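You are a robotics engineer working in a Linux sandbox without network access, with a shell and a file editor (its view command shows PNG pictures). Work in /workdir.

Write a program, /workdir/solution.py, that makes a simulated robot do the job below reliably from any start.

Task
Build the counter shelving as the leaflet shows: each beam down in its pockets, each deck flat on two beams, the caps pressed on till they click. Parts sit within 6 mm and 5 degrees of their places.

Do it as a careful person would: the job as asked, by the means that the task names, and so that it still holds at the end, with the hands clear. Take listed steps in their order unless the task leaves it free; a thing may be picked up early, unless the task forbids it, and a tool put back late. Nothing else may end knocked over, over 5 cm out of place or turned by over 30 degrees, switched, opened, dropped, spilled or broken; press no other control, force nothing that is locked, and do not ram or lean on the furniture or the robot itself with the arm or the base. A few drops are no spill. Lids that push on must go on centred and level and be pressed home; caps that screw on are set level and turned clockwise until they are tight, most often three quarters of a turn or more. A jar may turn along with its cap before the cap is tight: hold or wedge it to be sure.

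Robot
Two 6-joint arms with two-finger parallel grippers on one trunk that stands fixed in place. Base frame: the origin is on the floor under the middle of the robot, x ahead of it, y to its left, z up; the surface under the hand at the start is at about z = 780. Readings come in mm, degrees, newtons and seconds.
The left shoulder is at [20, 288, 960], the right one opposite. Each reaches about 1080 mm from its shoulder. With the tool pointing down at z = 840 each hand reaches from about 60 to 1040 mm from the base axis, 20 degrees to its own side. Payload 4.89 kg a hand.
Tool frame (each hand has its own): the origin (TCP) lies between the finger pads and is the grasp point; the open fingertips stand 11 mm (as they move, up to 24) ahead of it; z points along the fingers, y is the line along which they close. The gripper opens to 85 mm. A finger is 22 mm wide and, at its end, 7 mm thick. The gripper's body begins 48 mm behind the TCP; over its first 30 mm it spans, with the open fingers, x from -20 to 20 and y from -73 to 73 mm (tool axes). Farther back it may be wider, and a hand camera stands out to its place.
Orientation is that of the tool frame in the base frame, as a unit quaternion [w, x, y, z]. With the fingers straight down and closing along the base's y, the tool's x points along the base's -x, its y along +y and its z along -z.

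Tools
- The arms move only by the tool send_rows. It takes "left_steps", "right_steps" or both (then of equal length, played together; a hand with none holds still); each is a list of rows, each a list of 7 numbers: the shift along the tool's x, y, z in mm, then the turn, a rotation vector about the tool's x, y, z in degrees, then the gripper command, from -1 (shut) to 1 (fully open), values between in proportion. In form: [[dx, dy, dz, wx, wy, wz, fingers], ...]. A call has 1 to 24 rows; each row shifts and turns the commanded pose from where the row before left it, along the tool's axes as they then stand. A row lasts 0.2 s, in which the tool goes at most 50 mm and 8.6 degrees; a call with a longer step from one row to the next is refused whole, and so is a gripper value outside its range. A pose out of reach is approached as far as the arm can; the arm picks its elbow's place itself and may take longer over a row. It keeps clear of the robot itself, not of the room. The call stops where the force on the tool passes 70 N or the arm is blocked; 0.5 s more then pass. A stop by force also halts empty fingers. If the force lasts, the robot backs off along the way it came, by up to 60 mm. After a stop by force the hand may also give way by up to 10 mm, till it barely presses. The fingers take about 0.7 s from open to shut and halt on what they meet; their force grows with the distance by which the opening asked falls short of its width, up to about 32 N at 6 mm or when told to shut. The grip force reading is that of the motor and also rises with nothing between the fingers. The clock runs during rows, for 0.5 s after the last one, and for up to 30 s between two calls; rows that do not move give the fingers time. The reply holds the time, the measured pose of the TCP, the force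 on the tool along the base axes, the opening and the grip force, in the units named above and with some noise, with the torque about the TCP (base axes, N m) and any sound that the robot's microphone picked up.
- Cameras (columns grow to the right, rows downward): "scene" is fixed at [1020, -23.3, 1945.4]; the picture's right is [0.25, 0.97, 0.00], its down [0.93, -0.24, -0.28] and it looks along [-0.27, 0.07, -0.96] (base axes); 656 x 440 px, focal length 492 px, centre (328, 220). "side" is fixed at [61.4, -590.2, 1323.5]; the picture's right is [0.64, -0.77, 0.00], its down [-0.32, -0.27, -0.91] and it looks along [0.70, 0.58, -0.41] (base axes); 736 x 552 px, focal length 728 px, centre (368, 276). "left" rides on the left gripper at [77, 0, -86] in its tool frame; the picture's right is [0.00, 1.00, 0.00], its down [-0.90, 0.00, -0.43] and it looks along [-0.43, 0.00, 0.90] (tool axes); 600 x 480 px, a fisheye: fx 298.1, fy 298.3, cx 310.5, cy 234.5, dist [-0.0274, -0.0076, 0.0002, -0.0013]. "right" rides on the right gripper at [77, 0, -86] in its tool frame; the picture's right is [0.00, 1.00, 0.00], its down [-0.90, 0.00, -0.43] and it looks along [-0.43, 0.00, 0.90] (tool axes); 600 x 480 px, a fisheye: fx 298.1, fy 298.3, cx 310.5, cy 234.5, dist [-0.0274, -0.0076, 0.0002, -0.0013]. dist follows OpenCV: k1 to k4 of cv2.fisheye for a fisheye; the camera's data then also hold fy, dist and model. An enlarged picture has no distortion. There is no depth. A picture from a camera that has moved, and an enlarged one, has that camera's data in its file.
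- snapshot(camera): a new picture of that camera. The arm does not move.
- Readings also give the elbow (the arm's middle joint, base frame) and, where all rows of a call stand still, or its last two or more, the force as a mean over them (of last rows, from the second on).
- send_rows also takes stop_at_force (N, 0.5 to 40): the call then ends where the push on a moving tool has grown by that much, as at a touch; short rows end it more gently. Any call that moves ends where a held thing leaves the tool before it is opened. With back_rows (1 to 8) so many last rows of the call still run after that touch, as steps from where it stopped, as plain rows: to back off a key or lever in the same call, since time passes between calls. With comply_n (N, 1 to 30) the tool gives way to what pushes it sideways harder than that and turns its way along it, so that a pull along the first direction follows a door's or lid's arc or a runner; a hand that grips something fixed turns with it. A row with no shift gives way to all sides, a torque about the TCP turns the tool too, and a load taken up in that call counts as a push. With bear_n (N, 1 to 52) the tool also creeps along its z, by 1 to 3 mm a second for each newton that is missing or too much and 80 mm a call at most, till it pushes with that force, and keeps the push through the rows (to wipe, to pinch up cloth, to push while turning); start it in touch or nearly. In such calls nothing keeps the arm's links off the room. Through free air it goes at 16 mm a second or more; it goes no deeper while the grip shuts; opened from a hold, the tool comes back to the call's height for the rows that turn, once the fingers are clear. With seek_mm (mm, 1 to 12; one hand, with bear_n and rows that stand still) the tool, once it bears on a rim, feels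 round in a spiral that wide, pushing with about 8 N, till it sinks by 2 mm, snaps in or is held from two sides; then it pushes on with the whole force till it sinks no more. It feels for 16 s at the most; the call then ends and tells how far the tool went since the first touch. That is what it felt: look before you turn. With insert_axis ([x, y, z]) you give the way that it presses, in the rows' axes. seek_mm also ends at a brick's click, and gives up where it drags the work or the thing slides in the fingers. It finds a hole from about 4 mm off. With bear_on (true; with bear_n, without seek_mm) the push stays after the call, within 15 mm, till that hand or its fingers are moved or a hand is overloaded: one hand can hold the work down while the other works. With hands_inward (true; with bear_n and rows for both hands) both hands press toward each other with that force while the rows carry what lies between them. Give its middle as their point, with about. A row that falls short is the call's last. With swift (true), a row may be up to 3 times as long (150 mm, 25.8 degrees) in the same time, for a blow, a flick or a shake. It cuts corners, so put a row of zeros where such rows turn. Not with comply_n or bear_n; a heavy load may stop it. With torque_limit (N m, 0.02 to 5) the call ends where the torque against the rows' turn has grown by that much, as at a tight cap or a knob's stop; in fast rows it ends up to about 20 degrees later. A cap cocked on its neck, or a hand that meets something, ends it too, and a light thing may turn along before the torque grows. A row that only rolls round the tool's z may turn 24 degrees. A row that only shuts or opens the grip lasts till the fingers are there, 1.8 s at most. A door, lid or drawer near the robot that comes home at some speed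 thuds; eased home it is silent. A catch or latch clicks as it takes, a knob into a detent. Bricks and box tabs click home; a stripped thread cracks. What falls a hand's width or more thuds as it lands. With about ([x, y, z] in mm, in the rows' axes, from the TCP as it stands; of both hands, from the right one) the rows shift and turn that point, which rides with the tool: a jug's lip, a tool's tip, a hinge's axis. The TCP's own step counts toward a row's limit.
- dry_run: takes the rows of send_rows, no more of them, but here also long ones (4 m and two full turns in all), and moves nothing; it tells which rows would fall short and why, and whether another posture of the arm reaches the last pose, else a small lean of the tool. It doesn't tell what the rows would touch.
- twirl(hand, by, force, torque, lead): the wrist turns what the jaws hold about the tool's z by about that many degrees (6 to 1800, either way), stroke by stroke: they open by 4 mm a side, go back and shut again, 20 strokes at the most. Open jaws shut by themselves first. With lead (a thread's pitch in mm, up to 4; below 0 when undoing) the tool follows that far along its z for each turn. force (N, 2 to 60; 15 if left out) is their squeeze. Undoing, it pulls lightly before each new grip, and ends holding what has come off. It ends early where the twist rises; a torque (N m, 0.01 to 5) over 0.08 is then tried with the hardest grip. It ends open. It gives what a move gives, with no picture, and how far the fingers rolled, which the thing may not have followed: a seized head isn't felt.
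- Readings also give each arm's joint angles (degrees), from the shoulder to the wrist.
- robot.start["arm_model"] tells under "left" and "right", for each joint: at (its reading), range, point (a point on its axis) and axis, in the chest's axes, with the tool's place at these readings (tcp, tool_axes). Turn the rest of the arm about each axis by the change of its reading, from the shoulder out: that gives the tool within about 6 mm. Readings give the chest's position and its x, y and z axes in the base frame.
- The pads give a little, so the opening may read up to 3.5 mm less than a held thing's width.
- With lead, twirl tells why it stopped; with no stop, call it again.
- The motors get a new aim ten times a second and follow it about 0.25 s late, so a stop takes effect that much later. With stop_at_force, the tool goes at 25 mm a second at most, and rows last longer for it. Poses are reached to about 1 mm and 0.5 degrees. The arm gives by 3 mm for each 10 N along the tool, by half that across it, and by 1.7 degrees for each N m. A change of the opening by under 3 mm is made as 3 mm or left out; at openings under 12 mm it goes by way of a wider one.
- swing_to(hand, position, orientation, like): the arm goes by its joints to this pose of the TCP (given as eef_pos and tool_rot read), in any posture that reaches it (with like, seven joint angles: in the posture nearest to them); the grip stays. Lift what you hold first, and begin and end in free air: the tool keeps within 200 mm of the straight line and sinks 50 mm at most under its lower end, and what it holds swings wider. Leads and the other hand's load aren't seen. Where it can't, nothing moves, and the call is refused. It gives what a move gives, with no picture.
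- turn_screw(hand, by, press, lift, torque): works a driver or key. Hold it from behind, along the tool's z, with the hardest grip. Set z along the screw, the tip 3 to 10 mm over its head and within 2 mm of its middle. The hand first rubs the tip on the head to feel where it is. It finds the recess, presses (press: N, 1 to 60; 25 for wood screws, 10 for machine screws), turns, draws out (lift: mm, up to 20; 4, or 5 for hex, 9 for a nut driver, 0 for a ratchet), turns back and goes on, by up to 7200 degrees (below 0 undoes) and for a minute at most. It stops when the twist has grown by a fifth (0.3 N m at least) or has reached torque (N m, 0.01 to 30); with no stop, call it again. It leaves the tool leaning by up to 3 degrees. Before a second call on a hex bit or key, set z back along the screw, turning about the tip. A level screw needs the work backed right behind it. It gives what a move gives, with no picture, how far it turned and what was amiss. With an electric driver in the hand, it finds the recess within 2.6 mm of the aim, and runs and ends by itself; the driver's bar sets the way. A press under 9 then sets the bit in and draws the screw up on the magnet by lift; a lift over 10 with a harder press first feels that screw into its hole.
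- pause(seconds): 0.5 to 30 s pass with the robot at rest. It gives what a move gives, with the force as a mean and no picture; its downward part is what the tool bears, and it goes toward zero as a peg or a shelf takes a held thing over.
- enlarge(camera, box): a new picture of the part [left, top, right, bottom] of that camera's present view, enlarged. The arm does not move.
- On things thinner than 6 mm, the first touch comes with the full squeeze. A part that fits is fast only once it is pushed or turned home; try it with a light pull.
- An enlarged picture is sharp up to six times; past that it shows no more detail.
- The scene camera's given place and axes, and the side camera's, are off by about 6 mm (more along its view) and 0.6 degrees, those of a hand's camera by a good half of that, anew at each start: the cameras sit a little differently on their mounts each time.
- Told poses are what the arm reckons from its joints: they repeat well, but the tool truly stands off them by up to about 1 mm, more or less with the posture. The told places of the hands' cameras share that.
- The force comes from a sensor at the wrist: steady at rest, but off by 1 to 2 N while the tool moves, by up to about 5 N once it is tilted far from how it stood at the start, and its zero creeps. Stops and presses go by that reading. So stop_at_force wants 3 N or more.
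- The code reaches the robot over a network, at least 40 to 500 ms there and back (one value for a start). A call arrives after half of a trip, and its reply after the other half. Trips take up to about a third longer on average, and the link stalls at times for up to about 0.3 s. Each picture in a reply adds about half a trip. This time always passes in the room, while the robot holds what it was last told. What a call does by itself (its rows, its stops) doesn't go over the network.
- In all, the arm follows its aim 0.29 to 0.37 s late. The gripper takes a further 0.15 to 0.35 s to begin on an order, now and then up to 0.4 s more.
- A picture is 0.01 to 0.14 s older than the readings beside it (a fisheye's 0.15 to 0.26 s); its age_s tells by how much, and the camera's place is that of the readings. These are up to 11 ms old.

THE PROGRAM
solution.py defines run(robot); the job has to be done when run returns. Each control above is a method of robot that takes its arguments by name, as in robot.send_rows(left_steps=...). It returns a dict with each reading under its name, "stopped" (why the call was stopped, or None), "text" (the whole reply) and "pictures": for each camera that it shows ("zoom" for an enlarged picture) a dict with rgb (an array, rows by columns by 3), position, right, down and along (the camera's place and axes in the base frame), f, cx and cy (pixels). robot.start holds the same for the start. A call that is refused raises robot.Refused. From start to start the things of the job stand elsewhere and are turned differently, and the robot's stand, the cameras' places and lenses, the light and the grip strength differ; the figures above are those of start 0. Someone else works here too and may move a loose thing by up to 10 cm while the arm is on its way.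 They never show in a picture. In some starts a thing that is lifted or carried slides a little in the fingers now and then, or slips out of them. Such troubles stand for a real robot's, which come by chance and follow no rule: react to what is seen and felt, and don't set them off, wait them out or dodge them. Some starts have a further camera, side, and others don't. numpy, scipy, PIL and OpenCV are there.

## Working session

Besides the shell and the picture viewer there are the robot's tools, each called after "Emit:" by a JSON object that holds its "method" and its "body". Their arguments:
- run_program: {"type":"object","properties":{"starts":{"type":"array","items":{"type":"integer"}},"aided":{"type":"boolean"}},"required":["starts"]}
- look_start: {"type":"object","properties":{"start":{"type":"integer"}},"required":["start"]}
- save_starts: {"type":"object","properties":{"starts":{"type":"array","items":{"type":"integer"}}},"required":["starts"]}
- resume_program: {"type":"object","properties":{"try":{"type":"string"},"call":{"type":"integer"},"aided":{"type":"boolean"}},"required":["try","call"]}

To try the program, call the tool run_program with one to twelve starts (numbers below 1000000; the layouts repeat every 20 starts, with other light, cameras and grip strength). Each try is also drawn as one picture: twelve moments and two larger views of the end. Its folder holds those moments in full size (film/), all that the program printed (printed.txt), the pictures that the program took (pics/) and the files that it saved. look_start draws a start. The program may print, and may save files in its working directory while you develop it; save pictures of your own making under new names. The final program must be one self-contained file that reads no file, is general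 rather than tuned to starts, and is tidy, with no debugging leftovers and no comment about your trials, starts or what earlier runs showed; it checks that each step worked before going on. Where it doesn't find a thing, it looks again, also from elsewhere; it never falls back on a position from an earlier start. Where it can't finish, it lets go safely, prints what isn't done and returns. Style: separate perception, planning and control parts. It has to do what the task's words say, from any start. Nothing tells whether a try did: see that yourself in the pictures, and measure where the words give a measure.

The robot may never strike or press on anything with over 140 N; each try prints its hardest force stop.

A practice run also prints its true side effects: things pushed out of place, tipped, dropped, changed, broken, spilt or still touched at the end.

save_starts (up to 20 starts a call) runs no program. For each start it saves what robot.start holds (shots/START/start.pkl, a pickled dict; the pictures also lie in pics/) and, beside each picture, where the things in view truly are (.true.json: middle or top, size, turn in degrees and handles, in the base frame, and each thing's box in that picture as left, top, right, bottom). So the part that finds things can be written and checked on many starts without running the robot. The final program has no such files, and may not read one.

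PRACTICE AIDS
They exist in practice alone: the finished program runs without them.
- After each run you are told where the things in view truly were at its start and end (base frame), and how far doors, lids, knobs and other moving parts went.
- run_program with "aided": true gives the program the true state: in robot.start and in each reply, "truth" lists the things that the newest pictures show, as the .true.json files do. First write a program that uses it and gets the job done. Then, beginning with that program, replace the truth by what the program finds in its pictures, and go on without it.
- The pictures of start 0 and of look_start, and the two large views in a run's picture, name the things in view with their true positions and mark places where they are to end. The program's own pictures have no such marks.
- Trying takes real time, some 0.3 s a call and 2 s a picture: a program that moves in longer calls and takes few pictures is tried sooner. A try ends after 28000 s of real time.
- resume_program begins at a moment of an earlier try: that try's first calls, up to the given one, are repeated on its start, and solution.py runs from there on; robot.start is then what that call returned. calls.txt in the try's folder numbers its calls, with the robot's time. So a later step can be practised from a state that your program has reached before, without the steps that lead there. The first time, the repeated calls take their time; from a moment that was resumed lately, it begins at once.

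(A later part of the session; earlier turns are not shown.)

```bash
cd /workdir; cat src/g_paths.py; sed -n 1,414p src/h_plans.py
```

```text
# ---------------------------------------------------------------- planning: free space and paths

# The robot holds an arm back well before its elbow comes near the other arm.
LIMB_BERTH = (0, 0, 0, 40)


def strung(a, b, radius, count):
    return np.column_stack([np.linspace(a, b, count), np.full(count, radius)])


def link_spheres(joints):
    """Spheres round the upper arm and forearm, and round the wrist."""
    base, elbow, wrist, flange, n, k = joints
    limbs = [strung(base + 138 * n, elbow + 138 * n, 58, 8), strung(elbow, elbow + 138 * n, 60, 3),
             strung(elbow + 7 * n, wrist + 7 * n, 44, 9)]
    hub = flange - 100 * k
    return np.vstack(limbs), np.vstack([strung(wrist - 14 * n, hub, 43, 5), strung(hub - 12 * k, flange + 8 * k, 42, 4)])


class Space:
    """The room that one arm has among things and the other arm, with a load in its hand or without."""

    def __init__(self, kinematics, solids, other_arm, opening, load=None):
        self.kinematics, self.solids, self.other_arm = kinematics, solids, other_arm
        self.posture, self.hand = kinematics.posture, hand_spheres(max(round(opening), 0))
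        self.load = None if load is None else load.spheres()

    def hand_room(self, T, enough=30.0):
        return self.solids.clearance(moved(T, self.hand), enough)

    def load_room(self, T, enough=30.0):
        return enough if self.load is None else self.solids.clearance(moved(T, self.load), enough)

    def arm_room(self, q, enough=30.0):
        """Clearance of the links from things, and of the whole arm from the robot."""
        T, joints = self.kinematics.chain(q)
        limbs, wrist = link_spheres(joints)
        room = min(self.solids.clearance(limbs[8:], enough + 5), self.solids.clearance(wrist, enough + 5)) - 5
        front = moved(T, self.hand[::3] if self.load is None else np.vstack([self.hand[::3], self.load[::3]]))
        room = min(room, sphere_gap(front, limbs) - 5)
        return min(room, sphere_gap(np.vstack([front, limbs + LIMB_BERTH, wrist]), self.other_arm) - 8)

    def room(self, q, enough=30.0):
        T = self.kinematics.forward(q)
        return min(self.hand_room(T, enough), self.load_room(T, enough), self.arm_room(q, enough))

    def line(self, A, B, step=8.0):
        """Postures along a straight move of the tool, or None if the arm can't follow it."""
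        distance, angle = gap(A, B)
        postures = []
        for t in np.linspace(0, 1, 2 + int(max(distance, 4 * angle) / step)):
            q = self.posture(blend(A, B, t))
            if q is None or postures and np.abs(q - postures[-1]).max() > 25:
                return None
            postures.append(q)
        return postures

    def exit(self, T, need=14.0):
        """The pose to which a short straight move leads from a tight place into the most room, up to need."""
        q = self.posture(T)
        best, most = T, need if q is None else self.room(q)
        least = min(most, 2.0) - 1
        back, home = -T[:3, 2], unit((self.kinematics.base * self.kinematics.flip - T[:3, 3]) * (1, 1, 0))
        for way in (back, Z, unit(back + Z), unit(back * (1, 1, 0) + 0.2 * Z), unit(home + Z), home, Y, -Y):
            for far in np.arange(6, 150, 6.0) if most < need else ():
                q = self.posture(shifted(T, far * way))
                room = least - 1 if q is None else self.room(q)
                if room > most + 1:
                    best, most = shifted(T, far * way), room
                if room < least or most >= need:
                    break
        return best

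    def free(self, a, b, need):
        """Whether the joints can go straight from a to b; steps as far as the clearance allows."""
        length = max(sweep(a, b), 1e-6)
        done = 0.0
        while done < length:
            room = self.room(a + (b - a) * done / length, 60.0)
            if room < need:
                return False
            done += max(room - need / 2, 5.0) * 1.3
        return True

    def path(self, start, goal, need=12.0):
        """Postures that lead from start to goal, or None."""
        need = max(min(need, self.room(start) - 1, self.room(goal) - 1), -1.0)
        if self.free(start, goal, need):
            return [start, goal]
        for height in (60, 130, 220):
            points = [start, self.raised(start, height), self.raised(goal, height), goal]
            if all(self.free(a, b, need) for a, b in zip(points, points[1:])):
                return self.shortened(points, need)
        points = self.explore(start, goal, need)
        return points and self.shortened(points, need)

    def raised(self, q, height):
        T = self.kinematics.forward(q)
        inward = unit((self.kinematics.base * self.kinematics.flip - T[:3, 3]) * (1, 1, 0))
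        options = (self.posture(shifted(T, height * Z + back * inward)) for back in (0, 40, 100, 180))
        return next((p for p in options if p is not None and p[2] > 20), q)

    def explore(self, start, goal, need, rounds=700):
        """Grows a tree from each end until they meet."""
        trees, rng = [([start], [-1]), ([goal], [-1])], np.random.default_rng(0)
        low = np.maximum(np.minimum(start, goal) - (30, 35, 35, 50, 45, 60), self.kinematics.LOW)
        high = np.minimum(np.maximum(start, goal) + (30, 15, 45, 50, 45, 60), self.kinematics.HIGH)
        low[4] = max(low[4], 16)

        def grow(tree, target, reach):
            nodes, parents = tree
            nearest = int(np.argmin(sweep(np.array(nodes), target)))
            q = nodes[nearest] + (target - nodes[nearest]) * min(1, reach / max(sweep(nodes[nearest], target), 1e-6))
            if self.room(q) < need or not self.free(nodes[nearest], q, need):
                return False
            nodes.append(q)
            parents.append(nearest)
            return True

        def branch(tree):
            chain, i = [], len(tree[0]) - 1
            while i >= 0:
                chain.append(tree[0][i])
                i = tree[1][i]
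            return chain

        for turn in range(rounds):
            one, other = trees[turn % 2], trees[1 - turn % 2]
            if grow(one, rng.uniform(low, high), rng.choice((40, 150))) and grow(other, one[0][-1], 1e6):
                return branch(trees[0])[::-1] + branch(trees[1])[1:]
        return None

    def shortened(self, points, need):
        for _ in range(2):
            points = [p for a, b in zip(points, points[1:]) for p in (a, (a + b) / 2)] + points[-1:]
            kept, i = [points[0]], 0
            while i < len(points) - 1:
                i = next(j for j in range(len(points) - 1, i, -1) if j == i + 1 or self.free(points[i], points[j], need))
                kept.append(points[i])
            points = kept[::-1]
        return points


def sweep(a, b):
    """About how far (mm) the hand and its load move between two postures."""
    d = np.radians(b - a)
    pitch = d[..., 1] + d[..., 2] - d[..., 3]
    return np.sqrt((850 * d[..., 0]) ** 2 + (430 * d[..., 1]) ** 2 + (400 * (d[..., 1] + d[..., 2])) ** 2
                   + (330 * pitch) ** 2 + (300 * d[..., 4]) ** 2 + (160 * d[..., 5]) ** 2)


def sphere_gap(a, b):
    return float((spatial.distance.cdist(a[:, :3], b[:, :3]) - a[:, 3:] - b[:, 3]).min())


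# ---------------------------------------------------------------- planning: the scene and the places of the parts

TABLE = Shape("table", [block((BENCH_EDGE, 900), (-1300, 1300), (-400, -MAT_THICKNESS))])
TRUNK = Shape("trunk", [block((-200, 150), (-600, 600), (0, 830))])
ACROSS = rot(Z, 90)
LONGEST_LEVER = 70.0
COUNTS = {POST: 4, BEAM: 6, DECK: 3, CAP: 4}


class Scene:
    """What is known of the bench: the fixtures, the loose parts and the parts already built in."""

    def __init__(self, tray, stand, base):
        self.tray, self.stand, self.base = tray, stand, base
        self.table = Thing(TABLE, pose((*tray.at[:2], TABLE_Z + MAT_THICKNESS), tray.T[:3, :3]))
        self.loose, self.built, self.clutter = [], {}, None
        self.failures, self.unclicked, self.drag_goals = [], [], {}

    def things(self, *without):
        every = [self.tray, self.stand, self.base, *self.loose, *self.built.values()]
        return [thing for thing in every if thing and not any(thing is other for other in without)]

    def solids(self, *without):
        return Solids([self.table, Thing(TRUNK, np.eye(4)), *self.things(*without)], self.clutter)

    def open_slots(self, *shapes):
        """The empty slots of the leaflet's first unfinished step, or of the first that takes one of these shapes."""
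        steps = ([slot for slot in step if slot not in self.built and slot.shape in (shapes or COUNTS)] for step in leaflet())
        return next(filter(None, steps), [])

    def failure_cost(self, T):
        """Grows with each time that the hand has failed near this pose."""
        return sum(25 for distance, angle in (gap(T, F) for F in self.failures) if distance < 18 and angle < 22)

    def level_under(self, points):
        """Height of the mat or the table under points, or None if they aren't all well within one of them."""
        around = padded(points, 6) * (1, 1, 0) + (TABLE_Z + 4) * Z
        on_mat = Solids.distances(Thing(MATS, self.tray.T).planes(), around).min(1) <= 0
        if apply(inv(self.table.T), around)[:, 0].min() < BENCH_EDGE + 20 or on_mat.any() != on_mat.all():
            return None
        return TABLE_Z + MAT_THICKNESS * on_mat.all()

    def floats(self, part, *without):
        """Whether nothing that is known would bear a part in this pose."""
        return self.solids(*without).clearance(part.spheres() - (0, 0, 4, 0), 1) > -0.5

    def shelving(self):
        return [self.base, *self.built.values()]

    def move_tray(self, T):
        change = T @ inv(self.tray.T)
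        for thing in [self.tray, *(part for part in self.loose if self.level_under(part.at) != TABLE_Z)]:
            thing.T = change @ thing.T

    def move_shelving(self, T):
        change = T @ inv(self.base.T)
        for thing in self.shelving():
            thing.T = change @ thing.T

    def posts_of(self, slot):
        """The standing posts that carry what goes into a slot, by their own slots."""
        return {other: post for other, post in self.built.items() if other.shape is POST and slot.shape is not POST
                and slot.i in (0, other.i) and slot.j in (0, other.j)}

    def seat(self, slot):
        """The pose of a slot, with the lean that its posts have."""
        local, posts = slot.local, self.posts_of(slot)
        if posts:
            up = (slot.local[2, 3] - POST_LENGTH / 2) * Z
            leans = np.array([apply(inv(self.base.T) @ post.T, up) - apply(other.local, up) for other, post in posts.items()])
            skew = 0.0 if slot.j else -np.mean(leans[:, 0] * [other.j for other in posts]) / SOCKET_Y
            local = pose(local[:3, 3] + leans.mean(0), rot(Z, math.degrees(skew)) @ local[:3, :3])
        return self.base.T @ local


class Slot:
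    """The place of one part in the shelving. i tells front (-1) or rear (1), j right (-1) or left (1)."""

    def __init__(self, shape, i=0, j=0, level=0):
        self.shape, self.i, self.j, self.level = shape, i, j, level
        floor = POCKET_FLOOR + level * LEVEL_PITCH
        height = {POST: POST_LENGTH / 2, BEAM: floor + BEAM_HEIGHT / 2, DECK: floor + BEAM_HEIGHT,
                  CAP: POST_LENGTH + CAP_ROOF - CAP_HEIGHT / 2}[shape]
        self.local = pose((i * SOCKET_X, j * SOCKET_Y, height), ACROSS)

    def __eq__(self, other):
        return str(self) == str(other)

    def __hash__(self):
        return hash(str(self))

    def __str__(self):
        words = [("front", "", "rear")[self.i + 1], ("right", "", "left")[self.j + 1], self.shape.kind]
        return " ".join(word for word in words if word) + (f" of level {self.level + 1}" if self.shape in (BEAM, DECK) else "")

    def routes(self):
        """Ways in, as shifts from the seat in the base plate's axes: from free air, over a hover, to the seat."""
        top = POST_LENGTH + 35 - self.local[2, 3]
        if self.shape is POST:
            return [[75 * Z, 41 * Z, 0 * Z]]
        if self.shape is DECK:
            return [[top * Z, 16 * Z, 0 * Z]]
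        if self.shape is CAP:
            return [[65 * Z, 24 * Z, 0 * Z]]
        inward, over = -self.i * X, 26 * Z
        return [[36 * inward + max(top, 50) * Z, 36 * inward + over, 15 * inward + over, over, 0 * Z],
                [-70 * inward + over, -15 * inward + over, over, 0 * Z]]


def leaflet():
    """The steps in the leaflet's order; the slots of one step may be filled in any order."""
    corners = [(1, 1), (1, -1), (-1, 1), (-1, -1)]
    steps = [[Slot(POST, i, j) for i, j in corners]]
    for level in range(3):
        steps += [[Slot(BEAM, i, 0, level) for i in (1, -1)], [Slot(DECK, 0, 0, level)]]
    return steps + [[Slot(CAP, i, j) for i, j in corners]]


# ---------------------------------------------------------------- planning: grasps

class Grasp:
    """A tool pose in a part's frame. A skew grasp turns the part as the fingers shut, to end as held."""

    def __init__(self, T, width, cost, spot, held=None, opening=None):
        self.T, self.width, self.cost, self.spot = T, width, cost, spot
        self.held = inv(T) if held is None else held
        self.opening = opening or width + 16

    def firm(self, part):
        """Whether the fingers can hold the part against its weight without letting it swing."""
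        return part.shape is not POST or np.linalg.norm(part.T[:2, :3] @ self.spot) < LONGEST_LEVER

    def skewed(self, axis, degrees):
        about = pose(self.spot) @ pose(rotation=rot(axis, degrees)) @ pose(-self.spot)
        opening = self.opening + 24 * math.tan(math.radians(abs(degrees)))
        return Grasp(about @ self.T, self.width, self.cost + 10 + abs(degrees), self.spot, self.held, opening)


def held_grasp(arm):
    """The grasp that a hand has on its load, as last seen."""
    return Grasp(inv(arm.load.T), round(arm.width + 1), 0.0, None)


def pinches(closing, width, approaches, spots, bites, tilts, cost=0.0):
    """Grasps whose pads reach a bite (mm) beyond a spot, for each tilt in the plane of the pads."""
    for approach, spot, bite, tilt, roll in itertools.product(approaches, spots, bites, tilts, (1, -1)):
        z = rot(closing, tilt) @ approach
        tip = spot + (bite - 11 * abs(math.sin(math.radians(tilt)))) * approach
        yield Grasp(pose(tip - fingertip(width) * z, axes_zy(z, roll * closing)), width,
                    cost + 0.6 * (max(bites) - bite) + 0.15 * min(np.linalg.norm(spot), 80) + 0.03 * abs(tilt), spot)


def both(*values):
    return sorted({sign * value for value in values for sign in (1, -1)})


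@functools.lru_cache(None)
def grasps_of(shape):
    if shape is POST:
        spots, tilts = [z * Z for z in (-116, -100, -84, -28, -19, -10, 47, 56, 65, 117)], both(0, 15, 30, 42, 54)
        grasps = [*pinches(X, 20, (Y, -Y), spots, (5, 10), tilts),
                  *pinches(Y, 14, (X, -X), spots + [z * Z for z in (-55, 0, 20, 95)], (3, 9), tilts),
                  *pinches(Y, 14, [-Z], [125 * Z], [30], both(0, 15, 30, 45))]
    elif shape is BEAM:
        spots = [x * X for x in both(0, 12, 24, 45, 70)]
        grasps = [*pinches(Y, 8, [-Z], spots, (1, 7), both(0, 12, 24, 40)),
                  *pinches(Y, 8, [Z], spots, (1, 7), both(0, 24)),
                  *pinches(Z, 22, (Y, -Y), spots, (2.5, 7), both(0, 12, 24), 10)]
    elif shape is DECK:
        grasps = [*pinches(X, 5, [-Z], [(0, y, 17) for y in both(0, 12, 24)], [9], both(0, 10, 20, 32, 45))]
    else:
        tilts = both(0, 15, 30, 45)
        grasps = [*pinches(Y, 20, (Z, -Z), [0 * Z], [5], tilts), *pinches(Y, 20, (X, -X), [0 * Z], (3, 9), tilts),
                  *pinches(X, 26, (Z, -Z), [0 * Z], [5], tilts, 2), *pinches(X, 26, (Y, -Y), [0 * Z], [6], tilts, 2),
                  *pinches(Z, 18, (X, -X, Y, -Y), [0 * Z], [6], tilts, 8)]
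    own = Solids([Thing(shape, np.eye(4))])
    return [g for g in grasps if own.clearance(moved(g.T, hand_spheres(g.width + 4))) > 1.2]


@functools.lru_cache(None)
def skew_grasps_of(shape):
    if shape is not POST:
        return []
    skews = [g.skewed(axis, degrees) for g in grasps_of(shape) for degrees in both(15) if abs(g.spot[2]) < LONGEST_LEVER
             for axis in (Z, np.cross(Z, g.T[:3, 1]))]
    own = Solids([Thing(shape, np.eye(4))])
    return [g for g in skews if own.clearance(moved(g.T, hand_spheres(round(g.opening)))) > 2.5]


SIGHTS = {POST: [(0, 0, -132)], BEAM: [(s * 98, 0, -14) for s in (-1, 1)],
          DECK: [(s * 84, t * 40, -8) for s in (-1, 1) for t in (-1, 1)], CAP: [(0, 0, -22)]}


@functools.lru_cache(None)
def sight_cost(shape, grasp):
    """Nothing if the hand's camera sees where the held part meets its seat."""
    points = apply(grasp.held, SIGHTS[shape])
    local = apply(inv(CAMERA_MOUNT), points)
    off = np.degrees(np.arctan2(np.linalg.norm(local[:, :2] * (0.8, 1), axis=1), local[:, 2]))
    off[Solids([Thing(hand_shape(grasp.width), np.eye(4))]).hide(CAMERA_MOUNT[:3, 3], points)] = 90
    return float(np.clip(2 * (off.min() - 36), 0, 20))


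class Pick:
    """A way to take a part: the arm, the grasp, the fingers' opening, and the tool's ways to it and out with it.

    A part that is wedged isn't lifted, but only pulled free."""

    def __init__(self, arm, part, grasp, opening, cost):
        self.arm, self.part, self.grasp, self.opening, self.cost = arm, part, grasp, opening, cost
        self.back = self.lifts = self.pull = None

    @property
    def T(self):
        return self.part.T @ self.grasp.T


class Placing:
    """A way to put a held part down: the part's poses along the route, and the slot if it has one."""

    def __init__(self, poses, cost, slot=None):
        self.poses, self.cost, self.slot = poses, cost, slot


def comfort_cost(q, kinematics):
    """Grows as a posture nears a joint's end, the stretched elbow or the wrist's dead point."""
    margin = np.minimum(q - kinematics.LOW, kinematics.HIGH - q)
    margin[4] = min(margin[4], q[4] - 14)
    return float(np.maximum(12 - margin, 0).sum())


def room_cost(room):
    return 1.5 * max(7 - room, 0) + 4 * max(2.5 - room, 0) if room > 0.5 else math.inf


RESTING = {POST: [(rot(X, s * 90), 7.0) for s in (1, -1)] + [(rot(Y, s * 90), 22.0) for s in (1, -1)],
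           BEAM: [(np.eye(3), 11.0)] + [(rot(X, s * 90), 4.0) for s in (1, -1)], DECK: [(np.eye(3), DECK_CLEAT)],
           CAP: [(np.eye(3), 9.0)] + [(rot(axis, s * 90), height) for axis, height in ((X, 10.0), (Y, 13.0)) for s in (1, -1)]}


class Planner:
    """Chooses grasps and routes for one part among the other things of the scene."""

    def __init__(self, scene, part, arms):
        self.scene, self.part, self.arms, self.slots = scene, part, arms, scene.open_slots(part.shape)
        self.solids, self.fixed = scene.solids(part), scene.solids(part, *scene.loose)
        self.near = Solids([t for t in scene.things(part) if t is not scene.tray] + [Thing(FITTINGS, scene.tray.T)], scene.clutter)
        self.floor = Solids([scene.table, Thing(MATS, scene.tray.T)])
        self.insertions = {}

    def supposing(self, T):
        """The same planner, were the part to lie at another pose."""
        other = copy.copy(self)
        other.part = Thing(self.part.shape, T)
        return other

    def space(self, arm, opening, load=None):
        return Space(arm.kinematics, self.solids, arm.parked_other, opening, load)

    def hand(self, opening):
        return hand_spheres(round(opening))

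    def hand_room(self, T, opening):
        """The hand's clearance, where a finger's width over the table is as good as plenty."""
        hand = moved(T, self.hand(opening))
        low = self.floor.clearance(hand, 10)
        return min(self.near.clearance(hand, 10), 10 if low > 1 else low - 1)

    def reachable(self, grasps):
        """Yields a pick for each grasp that an arm can reach and shut."""
        for grasp in grasps:
            T = self.part.T @ grasp.T
            if T[2, 2] > 0.1 or T[2, 3] - 100 * T[2, 2] < TABLE_Z + 40 or not grasp.firm(self.part):
                continue
            postures = [(arm, arm.kinematics.posture(T)) for arm in self.arms]
            postures = [(arm, q) for arm, q in postures if q is not None]
            shut = self.hand_room(T, grasp.width) if postures else -1
            if shut > 0.5:
                cost, opening = min((room_cost(min(shut, self.hand_room(T, grasp.opening - less))) + 1.5 * less, grasp.opening - less)
                                    for less in (0, 8))
                cost += grasp.cost + 8 * max(0.6 + T[2, 2], 0) + self.scene.failure_cost(T)
                yield from (Pick(arm, self.part, grasp, opening, cost + comfort_cost(q, arm.kinematics)) for arm, q in postures if cost < 1e3)

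    def picks(self, grasps):
        return sorted(self.reachable(grasps), key=lambda pick: pick.cost)

    def complete(self, pick):
        """Finds the way to the grasp and the way out with the part. Tells whether there are such."""
        if pick.lifts is None:
            space, T = self.space(pick.arm, pick.opening), pick.T
            within = np.eye(3) - np.outer(T[:3, 1], T[:3, 1])
            ways = [unit(within @ side - T[:3, 2]) for side in (0 * Z, Z, 0.6 * T[:3, 0], -0.6 * T[:3, 0])]
            backs = (far * way for far in (70, 35) for way in ways)
            pick.back = next((back for back in backs if self.passable(space, [T, shifted(T, back)], pick.opening, 0.5)), None)
            pick.lifts = [] if pick.back is None else self.way_out(pick, self.solids)
            if pick.back is not None and not pick.lifts:
                pick.lifts, pick.cost = self.way_out(pick, self.fixed), pick.cost + 40
        return bool(pick.lifts)

    def passable(self, space, poses, opening, need):
        """Whether the arm can follow straight lines through tool poses with that much room for the hand."""
        for A, B in zip(poses, poses[1:]):
            postures = space.line(A, B, 12.0)
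            if postures is None or min(space.arm_room(q) for q in postures[::3] + postures[-1:]) < 3:
                return False
            if any(self.hand_room(blend(A, B, t), opening) < need for t in np.linspace(0, 1, len(postures))):
                return False
        return True

    def way_out(self, pick, obstacles):
        """Tool poses that bring the part from where it lies, past the obstacles, into free air."""
        T, grasp = pick.T, pick.grasp
        load = Thing(self.part.shape, grasp.held)
        space, body = self.space(pick.arm, grasp.width, load), moved(T, load.spheres())
        need, clutter = min(obstacles.clearance(body), 0) - 1.0, self.scene.clutter
        berth = np.minimum(clutter.gaps(body), 12) - 4
        if need < -9:
            return []

        @functools.lru_cache(None)
        def clear(a, b):
            shifts = np.linspace((*a, 0), (*b, 0), 2 + int(math.dist(a, b) / 8))[:0:-1]
            return all(obstacles.clearance(body + shift, 5) > need and (clutter.gaps(body + shift) > berth).all() for shift in shifts)

        home = unit((pick.arm.shoulder - T[:3, 3]) * (1, 1, 0))
        along = (T @ grasp.held)[:3, :3] @ LENGTHS.get(self.part.shape, X)
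        along = along * np.sign(along @ (T[:3, 3] - (T @ grasp.held)[:3, 3] - 100 * T[:3, 2]))
        routes = [[60 * Z], [15 * Z, 60 * Z + 25 * home], [10 * Z, 50 * Z + 60 * home]]
        for far in (30, 70, 120, 180, 250):
            for way in (along, home, -Y, Y, unit(home - Y), unit(home + Y)):
                routes += [[up * Z, up * Z + far * way, 60 * Z + far * way + 20 * home] for up in (4, 18, 45)]
        for route in routes:
            poses, corners = [shifted(T, shift) for shift in route], [(0, 0, 0), *map(tuple, route)]
            if all(map(clear, corners, corners[1:])) and space.load_room(poses[-1], 10) > 8 \
                    and self.passable(space, [T, *poses], grasp.width, 0.3):
                pick.cost += 0.04 * np.linalg.norm(route[-1])
                return poses
        return []

    def placing(self, arm, grasp, poses, cost, slot=None, leeway=0.0):
        """The placing through these poses of the part, if hand and arm have room for it, less a leeway; else None."""
        tools, opening = [P @ inv(grasp.held) for P in poses], grasp.width + 12
        space = self.space(arm, opening)
        q = space.posture(tools[-1])
        room = -1 if q is None else self.hand_room(tools[-1], opening) + leeway
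        if room < 1 or not self.passable(space, tools, grasp.width, (2.0 if slot else 0.5) - leeway):
            return None
        if not self.passable(space, [tools[-1], tools[-1] @ pose(-30 * Z)], opening, 1 - leeway):
            return None
        return Placing(poses, cost + room_cost(room) + comfort_cost(q, arm.kinematics) + self.scene.failure_cost(tools[-1]), slot)

    def insertion(self, arm, grasp):
        """The best way to build the part in with this grasp, or None."""
        if (arm, grasp) not in self.insertions:
            found = []
            for rank, slot in enumerate(self.slots):
                seat = self.scene.seat(slot)
                for symmetry, route in itertools.product(slot.shape.symmetries, slot.routes()):
                    poses = [shifted(seat, self.scene.base.T[:3, :3] @ shift) @ symmetry for shift in route]
                    found.append(self.placing(arm, grasp, poses, 7 * rank + sight_cost(slot.shape, grasp), slot))
            self.insertions[arm, grasp] = min(filter(None, found), key=lambda placing: placing.cost, default=None)
        return self.insertions[arm, grasp]

    def direct(self, grasps, limit=np.inf):
        """The best pick whose grasp also builds the part in, with the cost of both, or None."""
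        best = None
        for pick in self.picks(grasps):
            if pick.cost + sight_cost(self.part.shape, pick.grasp) < limit:
                placing = self.insertion(pick.arm, pick.grasp)
                if placing and pick.cost + placing.cost < limit and self.complete(pick) and pick.cost + placing.cost < limit:
                    best, limit = pick, pick.cost + placing.cost
        return best and (limit, best)

    def free_places(self):
        """The poses in which the part can rest elsewhere: first those with much room around, the nearest first."""
        shape, shelving, found = self.part.shape, Solids(self.scene.shelving()), []
        middle = self.scene.tray.at[1]
        for spot in sheet((560, 940), (middle - 700, middle + 700), 45):
            if self.near.clearance(np.array([[*spot[:2], TABLE_Z + 16, 6.0]])) < 8:
                continue
            for (R, height), yaw in itertools.product(RESTING[shape], range(0, 360, 30)):
                T = pose(spot + height * Z, rot(Z, yaw) @ R)
                level = self.scene.level_under(apply(T, shape.solids[0]))
                if level:
                    body = moved(shifted(T, level * Z), shape.spheres[::3])
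                    room = min(self.near.clearance(body, 26), shelving.clearance(body, 78) / 3)
                    if room > 9:
                        found.append((np.linalg.norm((spot - self.part.at)[:2]) - 25 * room + 15 * height, shifted(T, level * Z)))
        return [T for _, T in sorted(found, key=lambda place: place[0])]

    def put_downs(self, arm, grasp, drop=0.0):
        """Yields ways to lay the part down with this grasp."""
        placings = (self.placing(arm, grasp, [shifted(T, 45 * Z), shifted(T, drop * Z)], 0.0) for T in self.free_places)
        return (placing for placing in placings if placing and placing.cost < 15)

    def staging(self, arm, grasp):
        """The put-down after which the part is best taken again to be built in, or None."""
        best, lowest = None, np.inf
        for count, placing in enumerate(itertools.islice(self.put_downs(arm, grasp), 0, 200, 5)):
            plan = self.supposing(placing.poses[-1]).direct(grasps_of(self.part.shape), min(lowest, 70))
            cost = plan[0] if plan else 100 - 20 * placing.poses[-1][2, 2]
            if cost < lowest:
                best, lowest = placing, cost
            if lowest < 25 + 2 * count:
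                break
        return best or next(self.put_downs(arm, grasp, 6.0), None)

    def removal(self, grasps):
        """The best pick after which the part can be laid down elsewhere, with its cost, or None."""
        picks = (pick for pick in self.picks(grasps)[:50] if any(self.put_downs(pick.arm, pick.grasp)) and self.complete(pick))
        return min(((pick.cost, pick) for pick in itertools.islice(picks, 5)), key=lambda option: option[0], default=None)
```

```bash
cd /workdir; cat src/h_shifts.py
```

```text
# ---------------------------------------------------------------- planning: drawing a part within reach

PRESS_SPOTS = {POST: [z * Z for z in both(0, 25, 50, 75, 95, 112)], BEAM: [x * X for x in both(0, 35, 70)], CAP: [0 * Z], DECK: []}
PUSH_SPOTS = {POST: [z * Z for z in both(0, 38, 75, 113)], BEAM: [x * X for x in both(0, 70)], CAP: [0 * Z],
              DECK: [(0, y, 20) for y in both(0, 24)] + [(x, y, 2) for x in both(0, 55) for y in both(28)]}
POCKET_SPOTS = [(x, 0, z + LEVEL_PITCH * k) for x in both(17) for z in (-62, -50) for k in range(3)]
END_SPOTS = [(x, 0, z) for x in both(5) for z in both(118)]
GYRATION = {POST: 110.0, BEAM: 80.0, DECK: 70.0, CAP: 12.0}
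FINGERTIP_CORNERS = np.vstack([box(11, 6.6, (fingertip(0),) * 2), box(7.5, 12.5, (fingertip(0) - 6,) * 2)])
DRAG_STEP = 15.0


class Drag:
    """A way to move a part along with the hand's tip, pressed on its top or set against its side."""

    def __init__(self, arm, part, tools, end, pressed, goals):
        self.arm, self.part, self.tools, self.end, self.pressed, self.goals, self.cost = arm, part, tools, end, pressed, goals, 0.0


def trailed(part, contact, step, count):
    """Yields the poses of a part that is drawn along by one point, step by step."""
    T, local = part.T, apply(inv(part.T), contact)
    for _ in range(count):
        point = apply(T, local)
        lever = (point - T[:3, 3]) * (1, 1, 0)
        turn = math.degrees(np.cross(lever, step)[2] / (GYRATION[part.shape] ** 2 + lever @ lever))
        T = pose(point + step, rot(Z, turn)) @ pose(-point) @ T
        yield T


class DragPlanner(Planner):
    """Finds how the shut fingertips can draw a part that no grasp can lift toward a place where one can."""

    tips, presses = FINGERTIP_CORNERS, True

    def marks(self, T):
        corners = self.part.shape.solids[0]
        return apply(T, corners[[0, 7]])[:, :2].ravel()

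    def goals(self, poses):
        """The marks of poses, and a toll for lying far out."""
        return np.array([self.marks(T) for T in poses]), np.array([0.8 * max(T[0, 3] - 960, 0) for T in poses])

    def remaining(self, T, goals):
        marks, tolls = goals
        return np.sort(np.linalg.norm(marks - self.marks(T), axis=1) / math.sqrt(2) + tolls)[:4].mean()

    def blocked(self, obstacles):
        """A test of whether the part, moved to another pose, runs into the obstacles or comes close to the clutter."""
        spheres, clutter = self.part.shape.spheres[::1 + len(self.part.shape.spheres) // 90], self.scene.clutter
        start = moved(self.part.T, spheres)
        slope = np.ptp(np.sort(apply(self.part.T, self.part.shape.solids[0])[:, 2])[:4])
        rise = (slope > 3) * min(slope, MAT_THICKNESS) * Z
        least, berth = np.minimum(obstacles.gaps(start), 0) - 3, np.minimum(clutter.gaps(start), 25) - 5
        return lambda T: (obstacles.gaps(moved(shifted(T, rise), spheres)) < least).any() or (clutter.gaps(moved(T, spheres)) < berth).any()

    def handy_poses(self, side):
        """The nearest poses to its left (1) or right (-1) from which the part can be lifted with ease."""
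        part, blocked = self.part, self.blocked(self.fixed)
        grasps = [g for g in grasps_of(part.shape) if (part.T @ g.T)[2, 2] < -0.5 and g.firm(part)]
        grasps = sorted(grasps, key=lambda g: g.cost)[:90]
        middle = part.at + max(TABLE_Z - part.corners()[:, 2].min(), 0) * Z
        poses = [pose(middle + shift * (1, side, 1), rot(Z, yaw) @ part.T[:3, :3])
                 for shift in sheet((-320, 160), (0, 440), 40) for yaw in range(-120, 121, 20)]
        poses.sort(key=lambda T: self.remaining(part.T, self.goals([T])))

        def handy(T):
            shares = np.linspace(1, 0, 2 + int(gap(part.T, T)[0] / 10), endpoint=False)
            if blocked(T) or blocked(shifted(T, 45 * Z)) or any(blocked(blend(part.T, T, t)) for t in (0.5, 0.25, *shares)):
                return False
            if self.fixed.clearance(Thing(part.shape, T).spheres() + (0, 0, 5, 0), 3) < 2:
                return False
            there = self.supposing(T)
            easy = (pick for pick in there.reachable(grasps) if pick.cost - pick.grasp.cost < 3 and self.hand_room(shifted(pick.T, 40 * Z), pick.opening) > 9)
            return any(there.complete(pick) and len(pick.lifts) < 3 for pick in itertools.islice(easy, 3))

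        return list(itertools.islice(filter(handy, poses[:1200]), 12))

    def contacts(self, fine):
        """The points of the part's surface that it may be taken by, each with the way into the surface."""
        part, found = self.part, {}
        level = [sign * unit(axis * (1, 1, 0)) for axis in part.T[:3, :3].T if abs(axis[2]) < 0.5 for sign in (1, -1)]
        down = [-Z] * self.presses
        rays = [*itertools.product(PRESS_SPOTS[part.shape], down), *itertools.product(PUSH_SPOTS[part.shape], level)]
        if fine and part.shape is POST:
            lengthwise = [way for way in level if abs(way @ part.T[:3, 2]) > 0.7]
            rays += [*itertools.product(POCKET_SPOTS + END_SPOTS, down), *itertools.product(POCKET_SPOTS, lengthwise)]
        for spot, way in rays:
            outside = apply(part.T, spot) - 35 * way
            depth = Solids([part]).entry(outside, way[None])[0]
            if depth < 35:
                found[tuple(np.round(np.r_[(outside + depth * way) / 8, way]))] = outside + depth * way, way
        return list(found.values())

    def attitudes(self, bearing, way, fine):
        """Ways to hold the tool for a contact that lies at this bearing from the shoulder, each with its cost."""
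        choices = (range(-100, 101, 5), (13, 18, 23, 28, 35, 44, 55), both(0, 25, 50, 70, 90)) if fine else \
            (range(-90, 91, 15), (18, 27, 38, 52, 70), both(15, 45, 75))
        for swing, pitch, roll in itertools.product(*choices):
            yield 0.1 * (abs(roll) + abs(pitch - 45)), rot(Z, bearing + swing) @ rot(Y, pitch + 90) @ rot(Z, roll + 180)

    def touches(self, arm, contact, way, fine):
        """Tool poses that set the tip on a point of the surface, each with its cost and the pose just before it."""
        outward, own, pressed, hand = contact - arm.shoulder, Solids([self.part]), way[2] < 0, self.hand(0)
        front = hand[spatial.distance.cdist(hand[:, :3], self.tips).min(1) < 62]
        for cost, R in self.attitudes(math.degrees(math.atan2(outward[1], outward[0])), way, fine):
            tips = self.tips @ R.T
            T = before = pose(contact - tips[tips[:, 2].argmin()] - 3.0 * (not pressed) * Z, R)
            if arm.kinematics.posture(T) is None or self.hand_room(shifted(T, -20 * way), 0) < -15:
                continue
            if not pressed:
                backs = np.arange(0, 50, 4.0)
                gaps = own.gaps((moved(T, front) - backs[:, None, None] * np.r_[way, 0]).reshape(-1, 4)).reshape(len(backs), -1).min(1)
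                T, before = (shifted(T, -backs[np.argmax(gaps > least)] * way) for least in (-1.0, 4.0))
            q = arm.kinematics.posture(before)
            room = -1 if q is None or q[2] < 10 else self.hand_room(before, 0)
            if room > 2 and own.clearance(moved(before, hand), 5) > (-1.5 if pressed else 3.5) and self.space(arm, 0).arm_room(q) > 4:
                yield cost + 2 * room_cost(room) + comfort_cost(q, arm.kinematics) + self.scene.failure_cost(before), arm, before, T

    def ploughing(self):
        """What it costs to move the part from one pose to the next, for shoving other parts, above all away from the arms."""
        others = Solids([other for other in self.scene.loose if other is not self.part])
        spheres = self.part.shape.spheres[::1 + len(self.part.shape.spheres) // 90]
        least = np.minimum(others.gaps(moved(self.part.T, spheres)), 4) - 2
        outward = unit(min(((self.part.at - arm.shoulder) * (1, 1, 0) for arm in self.arms), key=np.linalg.norm))

        def toll(before, after):
            shoving = spheres[others.gaps(moved(after, spheres)) < least, :3]
            return 6 + 4 * max(((apply(after, shoving) - apply(before, shoving)) @ outward).max(), 0) if len(shoving) else 0
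        return toll

    def strokes(self, contact, way, goals):
        """Straight draws of one point that bring the part nearer to the goals: the cost, step, count and end pose."""
        blocked, ploughing, start = self.blocked(self.fixed), self.ploughing(), self.remaining(self.part.T, goals)
        for bearing in range(0, 360, 15):
            step, toll, best, before = DRAG_STEP * rot(Z, bearing) @ X, 0.0, 5.0, self.part.T
            lever = (contact - self.part.at) @ unit(step)
            for count, T in enumerate(trailed(self.part, contact, step, 14), 1):
                gain = start - self.remaining(T, goals)
                glancing = not way[2] and angle_between(T[:3, :3] @ self.part.T[:3, :3].T @ way, step) > 33
                if gain < best - 25 or glancing or blocked(T):
                    break
                toll, before = toll + ploughing(before, T) + 0.01 * max(-lever, 0), T
                if gain - toll > best:
                    best = gain - toll
                    yield 0.7 * start - best * (0.75 if way[2] else 1), step, count, T

    def unwedging(self):
        """For a post that is pinched between the tray's holders: the pick that pulls it free lengthwise, with its cost."""
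        part, fittings = self.part, Solids([Thing(FITTINGS, self.scene.tray.T)])

        def room(shift):
            return fittings.clearance(moved(shifted(part.T, shift), part.shape.spheres))

        if part.shape is not POST or abs(part.T[2, 2]) > 0.3 or not -4 < max(room(d * part.T[:3, 0] + 3 * Z) for d in range(-4, 5)) < 0.3:
            return None
        pulls = (sign * far * unit(part.T[:3, 2] * (1, 1, 0)) for far in range(6, 60, 2) for sign in (1, -1))
        pull = next((pull for pull in pulls if room(pull) > 4), None)
        for pick in self.picks(grasps_of(POST)) if pull is not None else ():
            self.complete(pick)
            if pick.back is not None and self.passable(self.space(pick.arm, pick.opening), [pick.T, shifted(pick.T, pull)], pick.opening, 1):
                pick.pull, pick.lifts = pull, []
                return pick.cost + 45, pick
        return None

    def new_goals(self):
        return [self.goals(poses) for poses in map(self.handy_poses, (1, -1)) if poses]

    def drag(self, fine=False, mover=None):
        """The draw that gains most, with its cost, or None. It keeps to the goals of the last one while that gains."""
        mover, earlier = mover or self, self.scene.drag_goals.get(self.part)
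        return earlier and mover.drag_toward([earlier], fine) or mover.drag_toward(self.new_goals, fine)

    def drag_toward(self, choices, fine):
        options = []
        for contact, way in self.contacts(fine) if choices else ():
            strokes = [(cost, goals, *rest) for goals in choices for cost, *rest in self.strokes(contact, way, goals)]
            touches = sorted((touch for arm in self.arms if strokes for touch in self.touches(arm, contact, way, fine)), key=lambda touch: touch[0])
            options += [(0.6 * awkward + cost, way[2] < 0, *touch, *stroke)
                        for cost, *stroke in strokes for awkward, *touch in touches[:4] + touches[4::1 + len(touches) // 8]]
        for cost, pressed, arm, before, T, goals, step, count, end in sorted(options, key=lambda option: option[0]):
            # At the limit of reach, what is pushed farther off can't be fetched back.
            if fine and not pressed and step @ (T[:3, 3] - arm.shoulder) > 0 and self.remaining(end, goals) > 60:
                continue
            tools = [before] + [shifted(T, k * step) for k in range(1, count + 1)]
            q = arm.kinematics.posture(tools[-1])
            if q is not None and q[2] > 10 and self.hand_room(tools[-1], 0) > 2 \
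                    and self.passable(self.space(arm, 0), [shifted(before, 12 * Z), before, tools[-1], shifted(tools[-1], 12 * Z)], 0, 2):
                return cost, Drag(arm, self.part, tools, end, pressed, goals)
        return None


class HookPlanner(DragPlanner):
    """Finds how the far end of a held beam can draw a part that lies beyond the fingertips."""

    presses = False

    def __init__(self, scene, part, arm, held):
        super().__init__(scene, part, [arm])
        end = math.copysign(1, held[:3, 0] @ held[:3, 3])
        self.length, self.tips = end * held[:3, 0], apply(held, block((98.5 * end,) * 2, (-1.5, 1.5), (-11, 8)))
        self.spheres = np.vstack([hand_spheres(8), moved(held, BEAM.spheres)])

    def hand(self, opening):
        return self.spheres

    def attitudes(self, bearing, way, fine):
        """A beam that slopes too little rides over the part, and one pushed edgewise swings in the fingers."""
        for swing, pitch, roll in itertools.product(range(-105, 106, 15), (22, 36, 50, 70), range(0, 360, 30)):
            R = rot(Z, bearing + swing) @ rot(Y, pitch + 90) @ rot(Z, roll) @ axes_zy(self.length, Y).T
            along = R @ self.length
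            if angle_between(along, -way) > 35:
                yield 25 * abs(unit(np.cross(along, way)) @ R[:, 1]) + 15 * max(-along @ way, 0), R


HOOK_GRASPS = [grasp for end in (1, -1) for grasp in pinches(Y, 8, [-Z], [72 * end * X], [8], [end * tilt for tilt in (15, 38, 58)])]


# ---------------------------------------------------------------- planning: the next move

def next_move(scene, arms, parts):
    """What is best done next with one of these parts: a pick to build it in or to lay it elsewhere, or a drag; or None."""
    planners = [DragPlanner(scene, part, arms) for part in parts]

    def direct(planner):
        # Beams that lie on their side suit only some of the slots, so they are used when they can be.
        plan = planner.direct(grasps_of(planner.part.shape))
        return plan and (plan[0] - 30 * (planner.part.shape is BEAM and planner.part.T[2, 2] < 0.7), plan[1])

    def removal(planner):
        shape = planner.part.shape
        plan = planner.removal(grasps_of(shape)) or planner.removal(skew_grasps_of(shape))
        return plan and (plan[0] + 45, plan[1])

    def drag(planner):
        plan = planner.drag()
        return plan and (90 + 0.01 * plan[0], plan[1])

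    pulls = {planner: planner.unwedging() for planner in planners}
    planners = [planner for planner in planners if not pulls[planner]]
    cost, move = min(filter(None, pulls.values()), key=lambda plan: plan[0], default=(np.inf, None))
    for kind, least in ((direct, 0), (removal, 50), (drag, 95)):
        if cost > least:
            cost, move = min([(cost, move), *filter(None, map(kind, planners))], key=lambda plan: plan[0])
    if move:
        move.cost = cost
    return move


def hook_pick(scene, arms, part):
    """The best pick of a beam by its end with which the part can then be drawn nearer, or None."""
    planner, drags, best = DragPlanner(scene, part, arms), {}, (np.inf, None)
    for fetcher in (Planner(scene, beam, arms) for beam in scene.loose if beam.shape is BEAM):
        for pick in fetcher.picks(HOOK_GRASPS):
            hold = pick.arm, *np.round(pick.grasp.held[:3, 3])
            if hold not in drags:
                drags[hold] = planner.drag(True, HookPlanner(scene, part, pick.arm, pick.grasp.held))
            if drags[hold] and drags[hold][0] + pick.cost < best[0] and fetcher.complete(pick):
                best = drags[hold][0] + pick.cost, pick
    return best[1]


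def in_the_way(scene, parts):
    """The other loose parts that lie close to these."""
    wanted = Solids(parts)
    return [other for other in scene.loose if other not in parts and wanted.clearance(other.spheres()) < 25]


def fingertip_press(scene, arms, point):
    """The arm and the tool pose that best set the shut fingertips on a point from above, or None."""
    options = []
    for arm, yaw in itertools.product(arms, range(0, 360, 30)):
        T = pose(point + fingertip(0) * Z, rot(Z, yaw) @ rot(Y, 180))
        q, above = arm.kinematics.posture(T), arm.kinematics.posture(shifted(T, 9 * Z))
        if q is not None and above is not None and Space(arm.kinematics, scene.solids(), arm.parked_other, 0).room(above) > 5:
            options.append((comfort_cost(q, arm.kinematics) + 0.01 * sweep(arm.resting, q) + scene.failure_cost(T), arm, T))
    return min(options, key=lambda option: option[0])[1:] if options else None


def tray_hold(scene, arm, point, way):
    """The tool pose with which a hand best holds the tray down against a pull on a point, or None."""
    spots = [spot for spot in apply(scene.tray.T, sheet((-40, 260), (-420, 420), 20)) if scene.level_under(spot) == TABLE_Z + MAT_THICKNESS]
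    spots.sort(key=lambda spot: np.linalg.norm(np.cross(spot - point, unit(way))) + 0.1 * math.dist(spot, point))
    return next((press[1] for press in (fingertip_press(scene, [arm], spot) for spot in spots) if press), None)
```

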